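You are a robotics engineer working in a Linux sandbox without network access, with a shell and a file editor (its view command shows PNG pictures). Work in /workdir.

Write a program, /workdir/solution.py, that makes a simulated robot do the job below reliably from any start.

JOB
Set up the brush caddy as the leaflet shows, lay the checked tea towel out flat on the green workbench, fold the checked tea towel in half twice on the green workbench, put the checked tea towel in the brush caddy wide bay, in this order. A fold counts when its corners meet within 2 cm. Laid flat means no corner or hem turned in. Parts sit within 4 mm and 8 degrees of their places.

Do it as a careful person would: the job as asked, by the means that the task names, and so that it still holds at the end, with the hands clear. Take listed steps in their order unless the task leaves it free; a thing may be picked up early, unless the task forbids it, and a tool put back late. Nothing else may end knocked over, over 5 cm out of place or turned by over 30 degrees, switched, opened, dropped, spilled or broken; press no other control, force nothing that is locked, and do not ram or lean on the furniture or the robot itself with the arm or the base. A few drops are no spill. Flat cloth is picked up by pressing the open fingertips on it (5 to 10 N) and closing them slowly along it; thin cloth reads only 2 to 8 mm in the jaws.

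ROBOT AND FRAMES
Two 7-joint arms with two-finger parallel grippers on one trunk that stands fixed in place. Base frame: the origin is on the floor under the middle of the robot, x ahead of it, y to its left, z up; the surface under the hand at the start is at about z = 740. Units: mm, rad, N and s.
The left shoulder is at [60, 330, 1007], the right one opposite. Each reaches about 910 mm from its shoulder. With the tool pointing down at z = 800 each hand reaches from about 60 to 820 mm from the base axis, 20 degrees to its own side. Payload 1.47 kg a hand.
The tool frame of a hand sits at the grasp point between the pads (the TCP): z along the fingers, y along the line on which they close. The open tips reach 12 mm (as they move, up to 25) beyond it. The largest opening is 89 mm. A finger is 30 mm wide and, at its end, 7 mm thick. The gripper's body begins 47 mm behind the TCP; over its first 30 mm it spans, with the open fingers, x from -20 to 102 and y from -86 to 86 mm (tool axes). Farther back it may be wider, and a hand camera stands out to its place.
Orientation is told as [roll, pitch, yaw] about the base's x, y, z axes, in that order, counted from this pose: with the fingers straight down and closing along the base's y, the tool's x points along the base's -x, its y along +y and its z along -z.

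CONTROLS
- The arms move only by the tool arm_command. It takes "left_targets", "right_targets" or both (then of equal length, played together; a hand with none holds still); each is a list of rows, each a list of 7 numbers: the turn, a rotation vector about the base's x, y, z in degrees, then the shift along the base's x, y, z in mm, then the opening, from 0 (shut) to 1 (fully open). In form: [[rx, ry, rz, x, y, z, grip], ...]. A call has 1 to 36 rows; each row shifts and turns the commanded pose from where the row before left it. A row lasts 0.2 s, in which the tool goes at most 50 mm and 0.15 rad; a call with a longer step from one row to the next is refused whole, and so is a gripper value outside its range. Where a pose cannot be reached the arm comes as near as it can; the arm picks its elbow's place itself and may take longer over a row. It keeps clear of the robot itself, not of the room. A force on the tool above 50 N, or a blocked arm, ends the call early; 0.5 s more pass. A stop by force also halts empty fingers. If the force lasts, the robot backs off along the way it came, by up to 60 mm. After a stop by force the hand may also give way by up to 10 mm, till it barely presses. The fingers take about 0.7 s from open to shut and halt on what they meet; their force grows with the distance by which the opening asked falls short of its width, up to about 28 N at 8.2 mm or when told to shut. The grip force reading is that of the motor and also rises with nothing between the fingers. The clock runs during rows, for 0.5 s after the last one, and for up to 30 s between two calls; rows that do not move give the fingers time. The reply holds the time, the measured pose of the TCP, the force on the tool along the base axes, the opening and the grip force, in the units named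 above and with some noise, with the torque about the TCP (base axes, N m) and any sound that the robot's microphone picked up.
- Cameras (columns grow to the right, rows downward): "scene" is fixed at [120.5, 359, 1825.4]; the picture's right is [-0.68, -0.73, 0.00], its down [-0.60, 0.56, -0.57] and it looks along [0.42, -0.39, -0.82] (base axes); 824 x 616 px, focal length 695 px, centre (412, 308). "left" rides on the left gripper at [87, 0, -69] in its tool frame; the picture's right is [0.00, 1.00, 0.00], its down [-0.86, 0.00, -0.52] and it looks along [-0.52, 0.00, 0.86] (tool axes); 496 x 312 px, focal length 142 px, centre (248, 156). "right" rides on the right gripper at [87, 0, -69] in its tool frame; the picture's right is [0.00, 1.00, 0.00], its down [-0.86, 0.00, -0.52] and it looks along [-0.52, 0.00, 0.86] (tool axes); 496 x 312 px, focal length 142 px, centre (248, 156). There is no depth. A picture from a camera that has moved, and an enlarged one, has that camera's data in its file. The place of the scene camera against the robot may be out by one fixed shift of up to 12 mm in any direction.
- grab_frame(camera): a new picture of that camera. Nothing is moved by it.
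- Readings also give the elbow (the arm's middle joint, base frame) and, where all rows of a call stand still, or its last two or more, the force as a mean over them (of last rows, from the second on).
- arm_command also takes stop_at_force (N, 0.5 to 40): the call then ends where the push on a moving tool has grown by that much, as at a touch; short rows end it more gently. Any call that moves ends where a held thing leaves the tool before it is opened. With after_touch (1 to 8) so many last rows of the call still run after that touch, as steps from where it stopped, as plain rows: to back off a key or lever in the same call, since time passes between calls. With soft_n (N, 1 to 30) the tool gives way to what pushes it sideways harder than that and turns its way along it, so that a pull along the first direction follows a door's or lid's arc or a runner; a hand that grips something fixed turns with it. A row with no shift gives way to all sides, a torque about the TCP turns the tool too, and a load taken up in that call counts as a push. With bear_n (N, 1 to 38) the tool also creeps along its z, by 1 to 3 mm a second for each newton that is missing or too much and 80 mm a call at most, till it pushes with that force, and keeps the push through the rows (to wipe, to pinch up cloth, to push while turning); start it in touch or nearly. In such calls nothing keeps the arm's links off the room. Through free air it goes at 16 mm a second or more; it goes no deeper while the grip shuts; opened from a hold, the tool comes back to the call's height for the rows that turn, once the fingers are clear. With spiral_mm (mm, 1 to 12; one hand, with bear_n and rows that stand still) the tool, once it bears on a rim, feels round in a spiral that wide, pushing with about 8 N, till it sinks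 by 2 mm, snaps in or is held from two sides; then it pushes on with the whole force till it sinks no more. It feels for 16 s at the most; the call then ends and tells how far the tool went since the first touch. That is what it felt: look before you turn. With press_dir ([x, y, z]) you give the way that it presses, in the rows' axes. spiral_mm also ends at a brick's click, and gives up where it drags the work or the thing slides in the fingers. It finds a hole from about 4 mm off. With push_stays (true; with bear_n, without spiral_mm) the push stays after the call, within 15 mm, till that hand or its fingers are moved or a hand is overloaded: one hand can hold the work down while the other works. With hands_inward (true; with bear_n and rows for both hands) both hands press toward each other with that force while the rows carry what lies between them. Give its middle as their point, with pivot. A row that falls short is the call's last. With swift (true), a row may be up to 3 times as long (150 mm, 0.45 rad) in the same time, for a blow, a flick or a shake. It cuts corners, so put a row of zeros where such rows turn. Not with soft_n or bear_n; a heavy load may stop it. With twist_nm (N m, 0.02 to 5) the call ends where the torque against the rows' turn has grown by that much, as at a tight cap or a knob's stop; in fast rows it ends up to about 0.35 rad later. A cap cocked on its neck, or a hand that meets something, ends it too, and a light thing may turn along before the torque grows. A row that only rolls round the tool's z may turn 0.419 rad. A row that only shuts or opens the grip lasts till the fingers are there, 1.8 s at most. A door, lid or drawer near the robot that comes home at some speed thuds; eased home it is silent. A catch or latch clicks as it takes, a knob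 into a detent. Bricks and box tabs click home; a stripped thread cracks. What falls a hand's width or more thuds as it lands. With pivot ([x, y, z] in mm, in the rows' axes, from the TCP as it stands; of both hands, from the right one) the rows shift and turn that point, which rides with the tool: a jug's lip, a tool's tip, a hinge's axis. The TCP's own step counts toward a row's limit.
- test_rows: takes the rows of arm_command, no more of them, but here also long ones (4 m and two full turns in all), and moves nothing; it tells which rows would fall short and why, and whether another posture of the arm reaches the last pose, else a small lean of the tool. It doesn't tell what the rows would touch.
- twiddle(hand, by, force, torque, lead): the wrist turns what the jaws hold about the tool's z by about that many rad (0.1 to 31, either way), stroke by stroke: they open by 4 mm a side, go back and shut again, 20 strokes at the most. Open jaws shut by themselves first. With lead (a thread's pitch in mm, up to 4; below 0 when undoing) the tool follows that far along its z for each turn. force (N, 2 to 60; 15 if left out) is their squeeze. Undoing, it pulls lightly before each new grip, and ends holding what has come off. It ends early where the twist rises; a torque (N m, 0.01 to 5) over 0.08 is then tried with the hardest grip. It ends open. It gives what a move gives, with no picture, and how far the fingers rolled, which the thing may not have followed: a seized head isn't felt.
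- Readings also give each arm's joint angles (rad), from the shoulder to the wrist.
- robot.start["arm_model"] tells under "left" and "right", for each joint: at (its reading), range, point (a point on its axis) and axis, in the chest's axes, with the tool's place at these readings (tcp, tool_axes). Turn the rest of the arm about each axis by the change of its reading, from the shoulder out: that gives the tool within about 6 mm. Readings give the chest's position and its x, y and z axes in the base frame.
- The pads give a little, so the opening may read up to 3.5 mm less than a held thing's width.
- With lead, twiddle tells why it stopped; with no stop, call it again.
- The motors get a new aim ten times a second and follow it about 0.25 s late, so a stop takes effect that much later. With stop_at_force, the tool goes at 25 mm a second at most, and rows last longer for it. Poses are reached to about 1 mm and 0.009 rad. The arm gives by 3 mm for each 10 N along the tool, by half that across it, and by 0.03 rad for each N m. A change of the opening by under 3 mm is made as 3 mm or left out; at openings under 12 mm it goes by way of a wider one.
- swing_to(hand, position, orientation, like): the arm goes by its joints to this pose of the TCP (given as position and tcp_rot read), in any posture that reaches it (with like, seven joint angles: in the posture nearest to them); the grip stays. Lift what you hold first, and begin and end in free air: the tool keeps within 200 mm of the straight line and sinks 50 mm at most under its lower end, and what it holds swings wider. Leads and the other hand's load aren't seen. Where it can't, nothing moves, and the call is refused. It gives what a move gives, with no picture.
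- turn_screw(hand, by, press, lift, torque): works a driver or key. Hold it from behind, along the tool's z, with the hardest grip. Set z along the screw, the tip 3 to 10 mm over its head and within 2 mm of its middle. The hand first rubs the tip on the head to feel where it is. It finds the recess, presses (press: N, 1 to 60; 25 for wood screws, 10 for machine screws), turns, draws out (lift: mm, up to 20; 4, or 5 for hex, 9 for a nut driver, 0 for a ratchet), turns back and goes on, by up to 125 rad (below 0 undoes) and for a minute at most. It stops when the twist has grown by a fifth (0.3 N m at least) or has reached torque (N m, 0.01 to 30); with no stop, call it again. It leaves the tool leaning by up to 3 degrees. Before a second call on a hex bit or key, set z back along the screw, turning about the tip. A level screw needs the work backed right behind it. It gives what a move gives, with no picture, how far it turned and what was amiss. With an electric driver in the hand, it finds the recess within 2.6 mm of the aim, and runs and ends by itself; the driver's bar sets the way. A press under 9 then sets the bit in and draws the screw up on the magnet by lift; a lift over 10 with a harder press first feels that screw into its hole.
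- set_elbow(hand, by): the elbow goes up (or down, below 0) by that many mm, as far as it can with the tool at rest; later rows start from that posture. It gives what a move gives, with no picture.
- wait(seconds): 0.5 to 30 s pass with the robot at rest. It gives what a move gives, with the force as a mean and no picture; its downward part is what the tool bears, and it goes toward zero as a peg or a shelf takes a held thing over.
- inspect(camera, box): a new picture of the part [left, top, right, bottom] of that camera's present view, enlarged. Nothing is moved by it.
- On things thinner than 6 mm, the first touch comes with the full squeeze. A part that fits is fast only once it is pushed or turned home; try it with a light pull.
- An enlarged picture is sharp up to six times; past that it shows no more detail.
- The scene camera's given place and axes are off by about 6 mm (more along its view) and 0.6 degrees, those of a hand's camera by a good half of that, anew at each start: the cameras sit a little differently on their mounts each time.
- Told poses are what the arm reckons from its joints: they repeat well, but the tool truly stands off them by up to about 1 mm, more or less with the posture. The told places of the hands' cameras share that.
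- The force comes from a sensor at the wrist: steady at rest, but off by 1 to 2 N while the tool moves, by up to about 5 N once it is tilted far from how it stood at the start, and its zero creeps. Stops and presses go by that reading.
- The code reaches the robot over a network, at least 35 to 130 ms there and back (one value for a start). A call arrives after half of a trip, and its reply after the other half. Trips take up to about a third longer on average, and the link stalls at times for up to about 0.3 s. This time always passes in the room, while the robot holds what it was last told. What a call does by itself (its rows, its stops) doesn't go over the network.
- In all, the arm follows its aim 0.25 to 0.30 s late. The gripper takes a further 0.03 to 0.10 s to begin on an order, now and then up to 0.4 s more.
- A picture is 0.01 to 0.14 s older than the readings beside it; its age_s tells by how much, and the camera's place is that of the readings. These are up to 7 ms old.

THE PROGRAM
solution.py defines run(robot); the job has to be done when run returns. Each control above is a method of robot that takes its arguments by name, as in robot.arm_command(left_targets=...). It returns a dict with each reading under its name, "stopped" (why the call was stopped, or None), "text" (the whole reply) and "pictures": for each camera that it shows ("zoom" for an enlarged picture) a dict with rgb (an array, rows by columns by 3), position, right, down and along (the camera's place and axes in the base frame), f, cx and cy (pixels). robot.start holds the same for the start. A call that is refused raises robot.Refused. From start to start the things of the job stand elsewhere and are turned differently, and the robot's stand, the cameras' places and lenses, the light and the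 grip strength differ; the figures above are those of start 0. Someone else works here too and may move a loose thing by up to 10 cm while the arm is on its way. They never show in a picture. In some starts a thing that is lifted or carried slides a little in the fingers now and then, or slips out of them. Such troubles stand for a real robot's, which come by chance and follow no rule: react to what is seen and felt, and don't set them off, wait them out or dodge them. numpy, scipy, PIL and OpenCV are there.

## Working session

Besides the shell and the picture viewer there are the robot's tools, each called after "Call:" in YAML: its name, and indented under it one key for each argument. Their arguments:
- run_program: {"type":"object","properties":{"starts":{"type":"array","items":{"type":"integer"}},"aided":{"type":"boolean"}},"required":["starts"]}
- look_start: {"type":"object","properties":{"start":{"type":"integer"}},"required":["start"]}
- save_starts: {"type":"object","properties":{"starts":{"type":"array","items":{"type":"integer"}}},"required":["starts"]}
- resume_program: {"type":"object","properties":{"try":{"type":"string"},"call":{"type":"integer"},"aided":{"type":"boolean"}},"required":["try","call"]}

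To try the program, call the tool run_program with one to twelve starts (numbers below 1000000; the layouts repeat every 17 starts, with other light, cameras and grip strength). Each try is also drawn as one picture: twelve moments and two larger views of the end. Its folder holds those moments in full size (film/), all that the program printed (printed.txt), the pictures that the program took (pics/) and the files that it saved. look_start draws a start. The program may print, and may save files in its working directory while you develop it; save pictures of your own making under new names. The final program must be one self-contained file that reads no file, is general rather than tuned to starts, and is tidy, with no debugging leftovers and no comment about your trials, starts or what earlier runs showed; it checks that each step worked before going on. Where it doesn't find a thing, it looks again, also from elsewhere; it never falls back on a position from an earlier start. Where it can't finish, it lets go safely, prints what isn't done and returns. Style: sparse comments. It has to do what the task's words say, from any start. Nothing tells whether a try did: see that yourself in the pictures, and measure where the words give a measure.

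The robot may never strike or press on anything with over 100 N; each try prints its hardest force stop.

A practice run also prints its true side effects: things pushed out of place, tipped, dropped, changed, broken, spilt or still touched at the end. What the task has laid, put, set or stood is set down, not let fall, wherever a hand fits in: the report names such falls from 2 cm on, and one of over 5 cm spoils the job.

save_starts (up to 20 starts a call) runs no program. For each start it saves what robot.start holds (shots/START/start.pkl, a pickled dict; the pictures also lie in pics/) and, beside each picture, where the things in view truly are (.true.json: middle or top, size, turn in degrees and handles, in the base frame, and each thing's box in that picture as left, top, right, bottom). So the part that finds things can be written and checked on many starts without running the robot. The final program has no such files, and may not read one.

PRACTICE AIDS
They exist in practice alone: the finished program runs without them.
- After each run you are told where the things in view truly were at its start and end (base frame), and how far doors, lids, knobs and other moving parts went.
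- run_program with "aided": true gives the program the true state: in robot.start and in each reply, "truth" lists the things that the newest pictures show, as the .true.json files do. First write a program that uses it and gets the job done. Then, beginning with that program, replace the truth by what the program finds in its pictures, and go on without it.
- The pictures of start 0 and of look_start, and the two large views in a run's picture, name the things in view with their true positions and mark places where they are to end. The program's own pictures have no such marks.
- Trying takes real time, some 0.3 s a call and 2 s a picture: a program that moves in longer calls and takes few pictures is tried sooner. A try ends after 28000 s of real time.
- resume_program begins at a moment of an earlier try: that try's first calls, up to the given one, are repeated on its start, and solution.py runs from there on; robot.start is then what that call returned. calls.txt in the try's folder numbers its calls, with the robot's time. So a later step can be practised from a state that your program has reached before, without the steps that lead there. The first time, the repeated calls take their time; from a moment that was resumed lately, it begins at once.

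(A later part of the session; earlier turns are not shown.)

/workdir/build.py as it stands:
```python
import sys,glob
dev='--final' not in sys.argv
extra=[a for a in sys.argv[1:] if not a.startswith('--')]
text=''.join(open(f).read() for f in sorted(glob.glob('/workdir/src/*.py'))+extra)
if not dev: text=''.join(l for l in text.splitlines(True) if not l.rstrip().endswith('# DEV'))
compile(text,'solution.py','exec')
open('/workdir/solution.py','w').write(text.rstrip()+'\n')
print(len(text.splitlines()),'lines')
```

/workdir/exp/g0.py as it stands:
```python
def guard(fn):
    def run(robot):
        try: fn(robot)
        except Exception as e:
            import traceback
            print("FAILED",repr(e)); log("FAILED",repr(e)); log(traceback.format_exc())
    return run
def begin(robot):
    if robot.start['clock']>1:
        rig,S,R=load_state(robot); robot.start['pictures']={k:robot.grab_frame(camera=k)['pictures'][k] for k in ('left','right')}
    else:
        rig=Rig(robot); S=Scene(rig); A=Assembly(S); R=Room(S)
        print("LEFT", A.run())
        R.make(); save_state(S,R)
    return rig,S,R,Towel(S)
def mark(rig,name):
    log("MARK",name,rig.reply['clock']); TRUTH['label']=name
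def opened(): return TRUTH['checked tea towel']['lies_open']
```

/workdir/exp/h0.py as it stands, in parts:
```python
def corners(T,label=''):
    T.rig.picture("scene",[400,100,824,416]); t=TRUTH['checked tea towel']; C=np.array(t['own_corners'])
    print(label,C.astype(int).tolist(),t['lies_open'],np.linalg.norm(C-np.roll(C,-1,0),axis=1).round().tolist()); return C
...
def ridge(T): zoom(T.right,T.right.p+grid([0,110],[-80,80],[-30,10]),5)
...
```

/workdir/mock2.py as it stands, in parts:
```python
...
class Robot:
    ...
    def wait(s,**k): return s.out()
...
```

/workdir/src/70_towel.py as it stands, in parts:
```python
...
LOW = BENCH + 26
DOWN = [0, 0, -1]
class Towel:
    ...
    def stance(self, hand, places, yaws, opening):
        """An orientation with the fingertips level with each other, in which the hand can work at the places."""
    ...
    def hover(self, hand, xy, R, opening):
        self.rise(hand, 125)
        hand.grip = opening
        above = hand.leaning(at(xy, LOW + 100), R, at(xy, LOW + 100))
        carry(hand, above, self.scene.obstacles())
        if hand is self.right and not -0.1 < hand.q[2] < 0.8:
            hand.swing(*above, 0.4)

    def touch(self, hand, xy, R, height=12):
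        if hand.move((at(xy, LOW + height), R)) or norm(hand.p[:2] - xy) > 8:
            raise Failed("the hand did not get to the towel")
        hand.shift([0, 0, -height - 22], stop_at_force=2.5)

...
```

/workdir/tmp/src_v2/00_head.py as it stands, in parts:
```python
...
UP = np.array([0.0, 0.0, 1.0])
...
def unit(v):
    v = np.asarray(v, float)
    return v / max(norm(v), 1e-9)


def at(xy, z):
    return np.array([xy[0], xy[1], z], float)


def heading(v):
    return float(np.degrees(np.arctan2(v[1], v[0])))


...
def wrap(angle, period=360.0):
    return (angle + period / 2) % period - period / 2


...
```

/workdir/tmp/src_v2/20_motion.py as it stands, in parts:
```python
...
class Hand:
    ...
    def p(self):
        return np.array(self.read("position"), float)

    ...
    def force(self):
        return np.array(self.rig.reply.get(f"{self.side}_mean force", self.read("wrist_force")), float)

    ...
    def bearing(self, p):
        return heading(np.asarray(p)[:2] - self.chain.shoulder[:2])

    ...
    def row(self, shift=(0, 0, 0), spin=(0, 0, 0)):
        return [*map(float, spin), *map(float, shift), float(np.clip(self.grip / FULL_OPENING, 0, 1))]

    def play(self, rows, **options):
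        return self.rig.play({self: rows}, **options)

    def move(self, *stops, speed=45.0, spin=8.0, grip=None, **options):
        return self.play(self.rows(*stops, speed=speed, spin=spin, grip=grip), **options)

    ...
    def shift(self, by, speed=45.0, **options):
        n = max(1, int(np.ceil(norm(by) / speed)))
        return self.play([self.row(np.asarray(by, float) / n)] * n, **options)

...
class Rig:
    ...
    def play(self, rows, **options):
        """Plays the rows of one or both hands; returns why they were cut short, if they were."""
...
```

View /workdir/tmp/m.png

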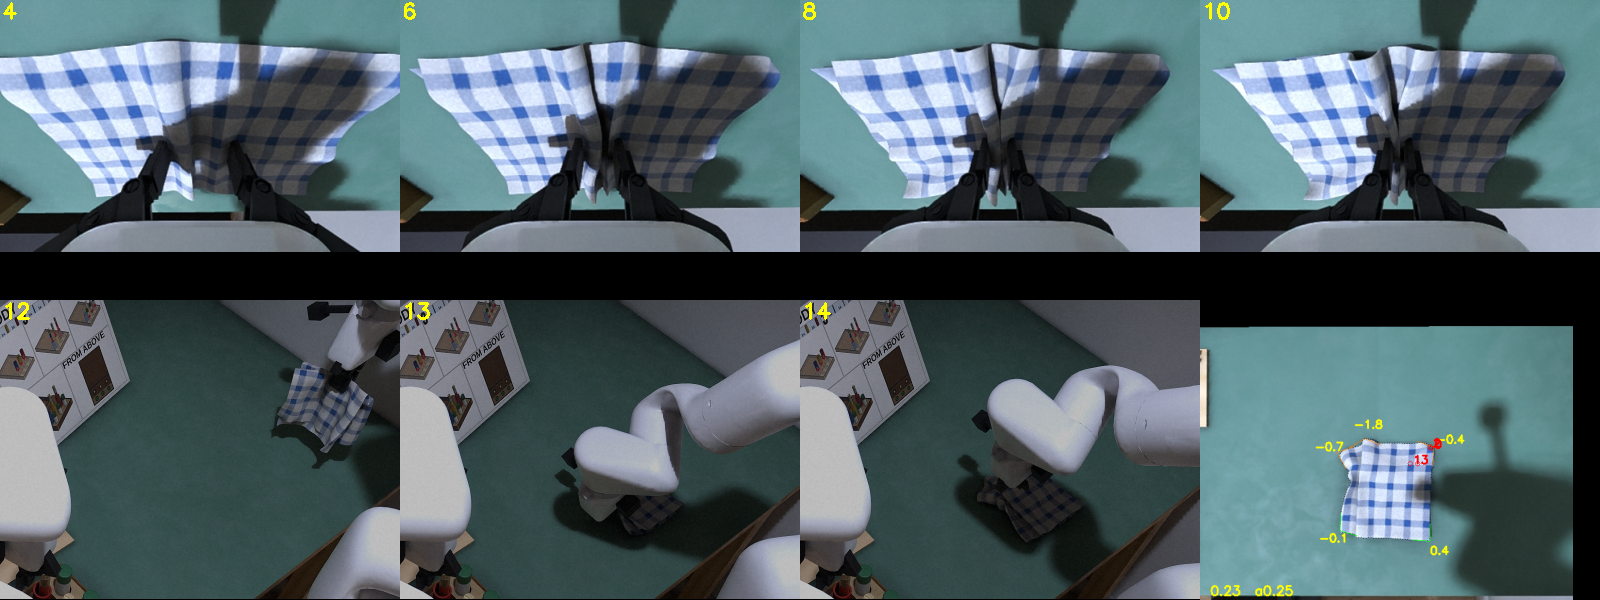

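```bash
cd /workdir; for s in 0 1 2 6 12 13; do echo s$s; awk '/^   \./{t=$2} /MARK/{m=$2} /^TOWEL/{print t,m,$0}' runs/049_start$s/log.txt | cut -c1-130 | awk '{k=$0; sub(/^[^ ]+ /,"",k); if(k!=p) print; p=k}' | tail -14; done
```

```text
s0
431.7  TOWEL [[506, -242, 741], [490, -346, 741], [536, -459, 741], [561, -293, 748]] 0.2 801.0 [105.0, 122.0, 168.0, 75.0]
471.5 kite TOWEL [[526, -593, 745], [377, -516, 741], [343, -248, 744], [297, -533, 741]] 0.49 780.0 [168.0, 270.0, 289.0, 237.0]
504.3 tri TOWEL [[388, -641, 1005], [384, -474, 828], [376, -254, 1024], [369, -476, 856]] 0.17 1046.0 [243.0, 295.0, 278.0, 223.0
515.3 tri TOWEL [[559, -661, 744], [392, -470, 741], [536, -253, 761], [367, -485, 741]] 0.46 777.0 [254.0, 261.0, 288.0, 260.0]
543.1 first TOWEL [[378, -536, 807], [412, -272, 812], [403, -260, 1068], [396, -544, 1069]] 0.15 1082.0 [266.0, 256.0, 284.0, 263
564.4 first TOWEL [[563, -567, 741], [570, -281, 750], [285, -255, 744], [267, -536, 744]] 0.91 759.0 [286.0, 286.0, 282.0, 298.0]
592.5 sfar TOWEL [[577, -567, 741], [603, -276, 751], [299, -239, 742], [269, -532, 742]] 0.99 751.0 [292.0, 306.0, 295.0, 310.0]
620.2 fold1 TOWEL [[477, -550, 776], [502, -263, 786], [489, -251, 783], [476, -547, 775]] 0.08 935.0 [288.0, 18.0, 296.0, 3.0]
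633.8 fold1 TOWEL [[475, -547, 742], [469, -255, 755], [472, -247, 744], [475, -544, 741]] 0.51 755.0 [292.0, 14.0, 297.0, 3.0]
656.0 fold2 TOWEL [[476, -672, 834], [450, -638, 836], [460, -651, 807], [479, -659, 840]] 0.08 977.0 [43.0, 33.0, 39.0, 15.0]
667.8 fold2 TOWEL [[480, -549, 741], [452, -517, 741], [463, -558, 741], [478, -533, 741]] 0.22 786.0 [43.0, 42.0, 29.0, 16.0]
709.1 restore TOWEL [[480, -549, 741], [452, -517, 741], [463, -558, 741], [478, -533, 741]] 0.22 786.0 [43.0, 42.0, 29.0, 16.0]
733.5 stow TOWEL [[456, -76, 810], [433, -55, 830], [440, -101, 831], [458, -68, 808]] 0.09 933.0 [37.0, 47.0, 44.0, 8.0]
749.2 stow TOWEL [[445, -73, 755], [410, -49, 749], [419, -100, 749], [443, -63, 755]] 0.21 786.0 [43.0, 52.0, 45.0, 10.0]
s1
474.0 kite TOWEL [[488, -610, 742], [404, -588, 743], [371, -327, 743], [352, -425, 753]] 0.34 783.0 [87.0, 263.0, 100.0, 230.0]
512.1 kite TOWEL [[357, -249, 742], [385, -497, 741], [464, -660, 741], [351, -483, 743]] 0.48 783.0 [250.0, 181.0, 210.0, 234.0]
557.2 tri TOWEL [[378, -253, 1013], [401, -445, 811], [374, -643, 1014], [375, -449, 823]] 0.21 1034.0 [280.0, 285.0, 272.0, 273.0
568.0 tri TOWEL [[536, -250, 752], [398, -442, 741], [537, -642, 746], [348, -455, 751]] 0.46 779.0 [237.0, 244.0, 266.0, 278.0]
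589.2 first TOWEL [[402, -259, 1053], [446, -305, 817], [397, -536, 783], [394, -546, 1063]] 0.11 1080.0 [244.0, 239.0, 280.0, 287
610.0 first TOWEL [[296, -242, 745], [572, -257, 761], [572, -568, 741], [284, -541, 742]] 0.94 761.0 [277.0, 312.0, 289.0, 299.0]
636.3 sfar TOWEL [[311, -242, 744], [598, -259, 763], [592, -569, 741], [298, -548, 742]] 0.99 763.0 [288.0, 311.0, 295.0, 306.0]
664.6 fold1 TOWEL [[493, -258, 790], [525, -283, 803], [469, -567, 788], [472, -561, 786]] 0.08 937.0 [43.0, 290.0, 7.0, 304.0]
677.8 fold1 TOWEL [[460, -251, 746], [455, -256, 765], [461, -566, 741], [459, -563, 741]] 0.52 765.0 [20.0, 311.0, 4.0, 312.0]
706.8 fold2 TOWEL [[466, -673, 793], [450, -651, 802], [490, -702, 834], [470, -694, 820]] 0.07 974.0 [29.0, 72.0, 26.0, 34.0]
717.1 fold2 TOWEL [[470, -582, 743], [462, -564, 741], [490, -544, 742], [472, -558, 753]] 0.29 758.0 [20.0, 34.0, 25.0, 26.0]
779.3 restore TOWEL [[470, -582, 743], [462, -564, 741], [490, -544, 742], [472, -558, 753]] 0.29 758.0 [20.0, 34.0, 25.0, 26.0]
803.8 stow TOWEL [[408, -80, 806], [387, -63, 822], [412, -51, 803], [417, -54, 808]] 0.1 949.0 [31.0, 34.0, 8.0, 28.0]
819.4 stow TOWEL [[387, -81, 756], [366, -71, 750], [400, -49, 750], [390, -59, 765]] 0.25 794.0 [24.0, 40.0, 21.0, 24.0]
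s2
414.5  TOWEL [[375, -360, 741], [356, -478, 741], [386, -593, 741], [409, -405, 761]] 0.2 797.0 [120.0, 119.0, 190.0, 60.0]
455.8 kite TOWEL [[494, -640, 752], [390, -483, 743], [324, -253, 744], [396, -527, 772]] 0.4 772.0 [189.0, 239.0, 285.0, 151.0]
489.0 tri TOWEL [[354, -648, 1030], [338, -461, 820], [356, -248, 1011], [322, -432, 811]] 0.22 1035.0 [282.0, 287.0, 274.0, 309.0
498.0 tri TOWEL [[529, -657, 747], [344, -462, 741], [515, -243, 749], [315, -438, 741]] 0.46 763.0 [269.0, 278.0, 279.0, 306.0]
525.9 first TOWEL [[381, -533, 785], [374, -264, 810], [380, -257, 1053], [368, -542, 1049]] 0.13 1077.0 [270.0, 243.0, 285.0, 264
551.6 first TOWEL [[545, -567, 744], [564, -273, 741], [262, -254, 741], [266, -519, 741]] 0.89 766.0 [295.0, 303.0, 265.0, 283.0]
579.2 sfar TOWEL [[563, -569, 743], [587, -276, 741], [275, -251, 741], [266, -525, 741]] 0.96 759.0 [294.0, 313.0, 274.0, 300.0]
614.3 fold1 TOWEL [[458, -552, 790], [457, -261, 778], [457, -238, 783], [455, -525, 764]] 0.08 935.0 [291.0, 24.0, 288.0, 38.0]
627.5 fold1 TOWEL [[438, -549, 743], [454, -255, 741], [442, -231, 743], [464, -523, 745]] 0.53 753.0 [294.0, 27.0, 293.0, 37.0]
649.4 fold2 TOWEL [[445, -705, 828], [458, -693, 825], [365, -591, 742], [352, -716, 741]] 0.14 969.0 [18.0, 161.0, 126.0, 128.0]
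659.6 fold2 TOWEL [[457, -546, 746], [481, -540, 746], [370, -556, 741], [317, -659, 758]] 0.31 786.0 [25.0, 112.0, 117.0, 180.0]
727.7 restore TOWEL [[457, -546, 746], [481, -540, 746], [370, -556, 741], [317, -659, 758]] 0.31 786.0 [25.0, 112.0, 117.0, 180.0
755.1 stow TOWEL [[450, -13, 741], [433, 39, 769], [411, 12, 894], [380, -83, 922]] 0.11 942.0 [61.0, 130.0, 104.0, 206.0]
771.0 stow TOWEL [[461, -8, 741], [434, 33, 762], [323, 19, 751], [277, -76, 753]] 0.2 804.0 [53.0, 112.0, 106.0, 197.0]
s6
590.3 sfar TOWEL [[504, -533, 745], [278, -533, 747], [286, -247, 743], [511, -269, 741]] 0.71 774.0 [226.0, 286.0, 226.0, 264.0]
618.9 snear TOWEL [[480, -549, 745], [239, -558, 741], [249, -257, 744], [493, -244, 741]] 0.79 774.0 [241.0, 301.0, 244.0, 305.0]
654.0 away TOWEL [[405, -571, 1069], [415, -552, 810], [447, -263, 820], [420, -265, 1046]] 0.1 1080.0 [260.0, 291.0, 228.0, 307.0
682.0 away TOWEL [[553, -567, 756], [341, -557, 742], [318, -244, 742], [561, -265, 742]] 0.82 768.0 [213.0, 314.0, 244.0, 302.0]
708.6 sfar TOWEL [[611, -565, 748], [357, -548, 742], [355, -232, 742], [590, -261, 743]] 0.84 762.0 [255.0, 316.0, 237.0, 305.0]
735.6 snear TOWEL [[581, -568, 746], [288, -545, 741], [310, -229, 741], [575, -263, 741]] 0.95 763.0 [294.0, 317.0, 267.0, 305.0]
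764.7 sfar TOWEL [[605, -572, 744], [311, -539, 741], [344, -223, 741], [633, -264, 741]] 0.99 747.0 [296.0, 318.0, 292.0, 309.0]
801.9 fold1 TOWEL [[488, -560, 788], [469, -557, 786], [467, -245, 789], [479, -256, 795]] 0.09 936.0 [19.0, 312.0, 17.0, 304.0]
816.5 fold1 TOWEL [[463, -558, 747], [460, -556, 742], [459, -237, 743], [462, -248, 743]] 0.51 750.0 [6.0, 319.0, 11.0, 310.0]
841.3 fold2 TOWEL [[487, -710, 832], [484, -687, 833], [485, -672, 806], [480, -672, 815]] 0.07 976.0 [23.0, 31.0, 10.0, 42.0]
857.5 fold2 TOWEL [[487, -551, 754], [482, -552, 747], [482, -578, 745], [486, -563, 745]] 0.27 754.0 [9.0, 26.0, 16.0, 15.0]
932.5 restore TOWEL [[487, -551, 754], [482, -552, 747], [482, -578, 745], [486, -563, 745]] 0.27 754.0 [9.0, 26.0, 16.0, 15.0]
959.3 stow TOWEL [[449, -135, 816], [433, -132, 810], [428, -158, 808], [425, -138, 803]] 0.08 929.0 [17.0, 27.0, 21.0, 27.0]
975.7 stow TOWEL [[410, -137, 763], [411, -136, 756], [407, -162, 753], [402, -144, 750]] 0.24 781.0 [7.0, 26.0, 19.0, 17.0]
s12
342.7  TOWEL [[405, -275, 741], [386, -383, 741], [425, -487, 741], [416, -331, 779]] 0.18 804.0 [110.0, 111.0, 161.0, 69.0]
377.8 kite TOWEL [[411, -640, 743], [430, -520, 747], [348, -243, 741], [406, -430, 741]] 0.47 771.0 [122.0, 289.0, 196.0, 210.0]
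411.0 tri TOWEL [[375, -641, 1033], [369, -462, 809], [380, -249, 1011], [370, -404, 839]] 0.21 1033.0 [287.0, 294.0, 232.0, 306.0
421.7 tri TOWEL [[569, -643, 744], [350, -463, 749], [538, -244, 749], [375, -407, 742]] 0.45 778.0 [284.0, 289.0, 231.0, 306.0]
444.4 first TOWEL [[447, -535, 825], [413, -551, 1040], [402, -256, 1053], [378, -265, 870]] 0.16 1084.0 [218.0, 295.0, 185.0, 282
466.1 first TOWEL [[560, -544, 756], [288, -545, 746], [280, -255, 744], [511, -241, 741]] 0.79 768.0 [272.0, 290.0, 231.0, 307.0]
495.9 sfar TOWEL [[610, -535, 753], [320, -549, 747], [302, -242, 747], [593, -222, 742]] 0.98 753.0 [290.0, 308.0, 292.0, 314.0]
524.3 fold1 TOWEL [[493, -564, 789], [469, -562, 790], [462, -257, 792], [495, -253, 795]] 0.09 938.0 [24.0, 305.0, 33.0, 311.0]
539.7 fold1 TOWEL [[463, -561, 757], [460, -564, 741], [457, -250, 741], [463, -252, 749]] 0.49 757.0 [17.0, 314.0, 10.0, 309.0]
563.1 fold2 TOWEL [[475, -726, 835], [476, -702, 832], [476, -672, 801], [472, -662, 805]] 0.08 969.0 [24.0, 43.0, 11.0, 71.0]
573.3 fold2 TOWEL [[485, -549, 760], [480, -550, 745], [479, -577, 748], [479, -572, 741]] 0.26 772.0 [16.0, 27.0, 9.0, 30.0]
589.6 restore TOWEL [[485, -549, 760], [480, -550, 745], [479, -577, 748], [479, -572, 741]] 0.26 772.0 [16.0, 27.0, 9.0, 30.0]
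614.4 stow TOWEL [[426, 17, 812], [405, 15, 809], [411, -12, 807], [393, -2, 801]] 0.08 942.0 [21.0, 28.0, 21.0, 40.0]
630.3 stow TOWEL [[401, 18, 768], [398, 16, 749], [385, -14, 756], [381, -3, 749]] 0.24 788.0 [19.0, 33.0, 14.0, 35.0]
s13
425.2  TOWEL [[559, -327, 741], [524, -436, 741], [550, -545, 741], [552, -392, 774]] 0.18 804.0 [114.0, 112.0, 157.0, 73.0]
466.3 kite TOWEL [[462, -633, 741], [496, -518, 741], [389, -244, 741], [454, -446, 757]] 0.42 777.0 [120.0, 294.0, 213.0, 188.0]
509.7 tri TOWEL [[415, -641, 1032], [409, -460, 816], [420, -244, 1011], [429, -390, 862]] 0.18 1040.0 [282.0, 291.0, 209.0, 303.0
520.9 tri TOWEL [[586, -645, 766], [396, -463, 746], [581, -242, 747], [444, -393, 744]] 0.47 782.0 [264.0, 288.0, 204.0, 290.0]
550.5 first TOWEL [[439, -520, 794], [436, -549, 1067], [442, -254, 1052], [454, -259, 863]] 0.14 1087.0 [275.0, 295.0, 189.0, 270
573.3 first TOWEL [[603, -545, 754], [313, -539, 741], [312, -255, 748], [566, -236, 741]] 0.86 760.0 [290.0, 284.0, 255.0, 311.0]
601.5 sfar TOWEL [[636, -540, 753], [343, -547, 741], [335, -235, 744], [630, -229, 741]] 0.98 753.0 [293.0, 312.0, 295.0, 311.0]
631.9 fold1 TOWEL [[536, -562, 789], [505, -560, 786], [507, -253, 792], [525, -254, 796]] 0.09 939.0 [31.0, 307.0, 18.0, 308.0]
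645.7 fold1 TOWEL [[501, -560, 756], [500, -561, 743], [499, -244, 741], [503, -249, 744]] 0.49 756.0 [13.0, 317.0, 7.0, 311.0]
666.5 fold2 TOWEL [[513, -714, 829], [387, -692, 749], [451, -601, 741], [522, -657, 793]] 0.15 964.0 [151.0, 112.0, 104.0, 68.0]
682.3 fold2 TOWEL [[539, -533, 757], [413, -641, 745], [448, -571, 741], [543, -575, 741]] 0.33 785.0 [166.0, 78.0, 95.0, 45.0]
735.6 restore TOWEL [[539, -533, 757], [413, -641, 745], [448, -571, 741], [543, -575, 741]] 0.33 785.0 [166.0, 78.0, 95.0, 45.0]
757.7 stow TOWEL [[531, -238, 741], [475, -240, 931], [495, -197, 864], [515, -277, 816]] 0.12 940.0 [198.0, 82.0, 95.0, 86.0]
772.0 stow TOWEL [[530, -235, 741], [360, -231, 754], [431, -198, 749], [480, -278, 766]] 0.29 792.0 [171.0, 78.0, 95.0, 71.0]
```

```bash
cd /workdir; cat runs/058_start8/printed.txt; cat >> exp/h0.py <<'E'
def glide(T,hinge,out,h=6,start=48,end=8):
    hand=T.right; a,b=hinge-start*out,hinge+end*out
    yaws=sorted((heading(out)+s for s in (-90,90)),key=lambda yaw:abs(wrap(yaw-hand.bearing(a)+180)))
    R=T.stance(hand,[a,b],yaws,0); T.hover(hand,a,R,0); T.touch(hand,a,R,25); z=hand.p[2]
    hand.move(at(a,z+2),at(a+15*out,z+2),at(hinge-12*out,z+h),at(b,z+h),speed=8)
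E
cat > exp/h1.py <<'E'
@guard
def run(robot):
    rig,S,R,T=begin(robot); L,H=T.left,T.right
    C=corners(T,'start')[:,:2]; out=unit(C[3]-C[1])
    glide(T,C[3]+14*out,out); p=H.p
    for f,secs in ((4,0.5),(30,0.5),(8,30),(8,30),(30,20)):
        H.move(at(p,LOW+5),speed=8); H.shift([0,0,-15],stop_at_force=2.5); H.play([H.row()]*6,bear_n=f,press_dir=DOWN,push_stays=True); rig.wait(secs); corners(T,' down %.1f %.1f'%(H.p[2],H.force[2]))
        H.shift(8*UP,speed=4); H.shift(22*UP,speed=10); corners(T,'up %s %s'%(f,secs)); ridge(T)
E
python3 build.py exp/g0.py exp/h0.py exp/h1.py
```

```text
start [[323, -546, 742], [323, -256, 748], [577, -241, 745], [569, -520, 756]] 0.91 [290.0, 254.0, 279.0, 248.0]
 half [[323, -546, 742], [323, -256, 748], [577, -241, 745], [581, -532, 756]] 0.91 [290.0, 254.0, 291.0, 259.0]
 over [[323, -546, 742], [323, -256, 748], [577, -241, 745], [586, -536, 746]] 0.91 [290.0, 254.0, 295.0, 263.0]
 down 766.3 765.9 [[323, -546, 742], [323, -256, 748], [577, -241, 745], [586, -537, 740]] 0.91 [290.0, 254.0, 296.0, 263.0]
glided [[323, -546, 742], [323, -256, 748], [577, -241, 745], [579, -530, 758]] 0.91 [290.0, 254.0, 289.0, 257.0]
later [[323, -546, 742], [323, -256, 748], [577, -241, 745], [579, -530, 758]] 0.91 [290.0, 254.0, 289.0, 257.0]
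 half [[323, -546, 742], [317, -253, 750], [577, -241, 745], [579, -530, 758]] 0.91 [293.0, 260.0, 289.0, 257.0]
 over [[323, -546, 742], [319, -254, 749], [577, -241, 745], [579, -530, 758]] 0.91 [292.0, 258.0, 289.0, 257.0]
 down 768.4 769.2 [[323, -546, 742], [319, -254, 749], [577, -241, 745], [579, -530, 758]] 0.91 [292.0, 258.0, 289.0, 257.0]
glided [[323, -546, 742], [319, -254, 749], [577, -241, 745], [579, -530, 758]] 0.92 [292.0, 258.0, 289.0, 257.0]
2248 lines
```

Call:
resume_program:
  try: "054_start8"
  call: 488
  aided: true

```text
start 8: the program ran to its end; ended at 861 s after 53 calls; force stops 0; side effects: none; picture: runs/071_start8/film.png
truly, at the start (base frame, mm): brush caddy middle [382.0, -82.0, 760.0], turned -86.0 degrees; caddy handle middle [631.0, -110.0, 791.0], turned -90.0 degrees; red tube middle [543.0, 17.0, 783.0], turned -90.0 degrees; red stencil brush middle [597.0, -33.0, 811.0], turned -90.0 degrees; paste stick middle [589.0, -85.0, 787.0], turned 156.0 degrees; yellow tube middle [543.0, -33.0, 783.0], turned -90.0 degrees; yellow stencil brush middle [597.0, 67.0, 811.0], turned -90.0 degrees; paste stick middle [553.0, -138.0, 787.0], turned -90.0 degrees; blue tube middle [703.0, 74.0, 754.0], turned -96.0 degrees; blue stencil brush middle [597.0, 17.0, 811.0], turned -90.0 degrees; paste stick middle [567.0, -261.0, 781.0], turned 5.0 degrees; checked tea towel middle [468.0, -439.0, 761.0], its own corners [[432.0, -319.0, 741.0], [421.0, -436.0, 741.0], [453.0, -550.0, 741.0], [480.0, -382.0, 742.0]], 20% lying open; green workbench top [648.0, -298.0, 740.0], turned -90.0 degrees; brush caddy wide bay top [379.0, -27.0, 748.0], turned -86.0 degrees; small yellow t-shirt middle [519.0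, 437.0, 772.0], its own corners (two of the hem, then the upper outer ends) [[428.0, 407.0, 746.0], [515.0, 399.0, 742.0], [593.0, 366.0, 743.0], [487.0, 532.0, 741.0]], the middle of its top edge [608.0, 483.0, 747.0], 23% lying open; brush board middle [583.0, -58.0, 758.0], turned -90.0 degrees
truly, at the end (base frame, mm): brush caddy middle [380.0, 19.0, 760.0], turned -87.0 degrees; caddy handle middle [382.0, -28.0, 793.0], turned -177.0 degrees; red tube middle [444.0, -55.0, 785.0], turned 137.0 degrees; red stencil brush middle [440.0, -55.0, 827.0], turned -75.0 degrees; paste stick middle [326.0, -108.0, 789.0], turned 81.0 degrees; yellow tube middle [384.0, -57.0, 785.0], turned -14.0 degrees; yellow stencil brush middle [382.0, -53.0, 827.0], turned -120.0 degrees; paste stick middle [448.0, -102.0, 789.0], turned -165.0 degrees; blue tube middle [324.0, -60.0, 785.0], turned -145.0 degrees; blue stencil brush middle [321.0, -57.0, 827.0], turned -106.0 degrees; paste stick middle [386.0, -106.0, 789.0], turned -85.0 degrees; checked tea towel middle [427.0, -394.0, 742.0], its own corners [[323.0, -546.0, 742.0], [323.0, -256.0, 748.0], [577.0, -241.0, 745.0], [571.0, -523.0, 756.0]], 91% lying open; green workbench top [648.0, -298.0, 740.0], turned -90.0 degrees; brush caddy wide bay top [377.0, 73.0, 748.0], turned -87.0 degrees; caddy leaflet middle [815.0, -318.0, 873.0], turned -78.0 degrees; brush board middle [583.0, -41.0, 758.0], turned -90.0 degrees
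start [[323, -546, 742], [323, -256, 748], [577, -241, 745], [569, -520, 756]] 0.91 [290.0, 254.0, 279.0, 248.0]
 down 765.8 3.8 [[323, -546, 742], [323, -256, 748], [577, -241, 745], [587, -537, 740]] 0.91 [290.0, 254.0, 296.0, 264.0]
up 4 0.5 [[323, -546, 742], [323, -256, 748], [577, -241, 745], [579, -529, 759]] 0.91 [290.0, 254.0, 288.0, 257.0]
 down 764.4 30.2 [[323, -546, 742], [323, -256, 748], [577, -241, 745], [572, -526, 750]] 0.91 [290.0, 254.0, 285.0, 250.0]
up 30 0.5 [[323, -546, 742], [323, -256, 748], [577, -241, 745], [571, -523, 756]] 0.91 [290.0, 254.0, 282.0, 249.0]
 down 764.5 8.3 [[323, -546, 742], [323, -256, 748], [577, -241, 745], [570, -521, 750]] 0.91 [290.0, 254.0, 280.0, 248.0]
up 8 30 [[323, -546, 742], [323, -256, 748], [577, -241, 745], [571, -523, 756]] 0.91 [290.0, 254.0, 282.0, 249.0]
 down 764.6 6.8 [[323, -546, 742], [323, -256, 748], [577, -241, 745], [570, -521, 750]] 0.91 [290.0, 254.0, 280.0, 248.0]
up 8 30 [[323, -546, 742], [323, -256, 748], [577, -241, 745], [571, -523, 756]] 0.91 [290.0, 254.0, 282.0, 249.0]
 down 764.5 30.3 [[323, -546, 742], [323, -256, 748], [577, -241, 745], [571, -521, 750]] 0.91 [290.0, 254.0, 280.0, 249.0]
up 30 20 [[323, -546, 742], [323, -256, 748], [577, -241, 745], [571, -523, 756]] 0.91 [290.0, 254.0, 282.0, 249.0]
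```

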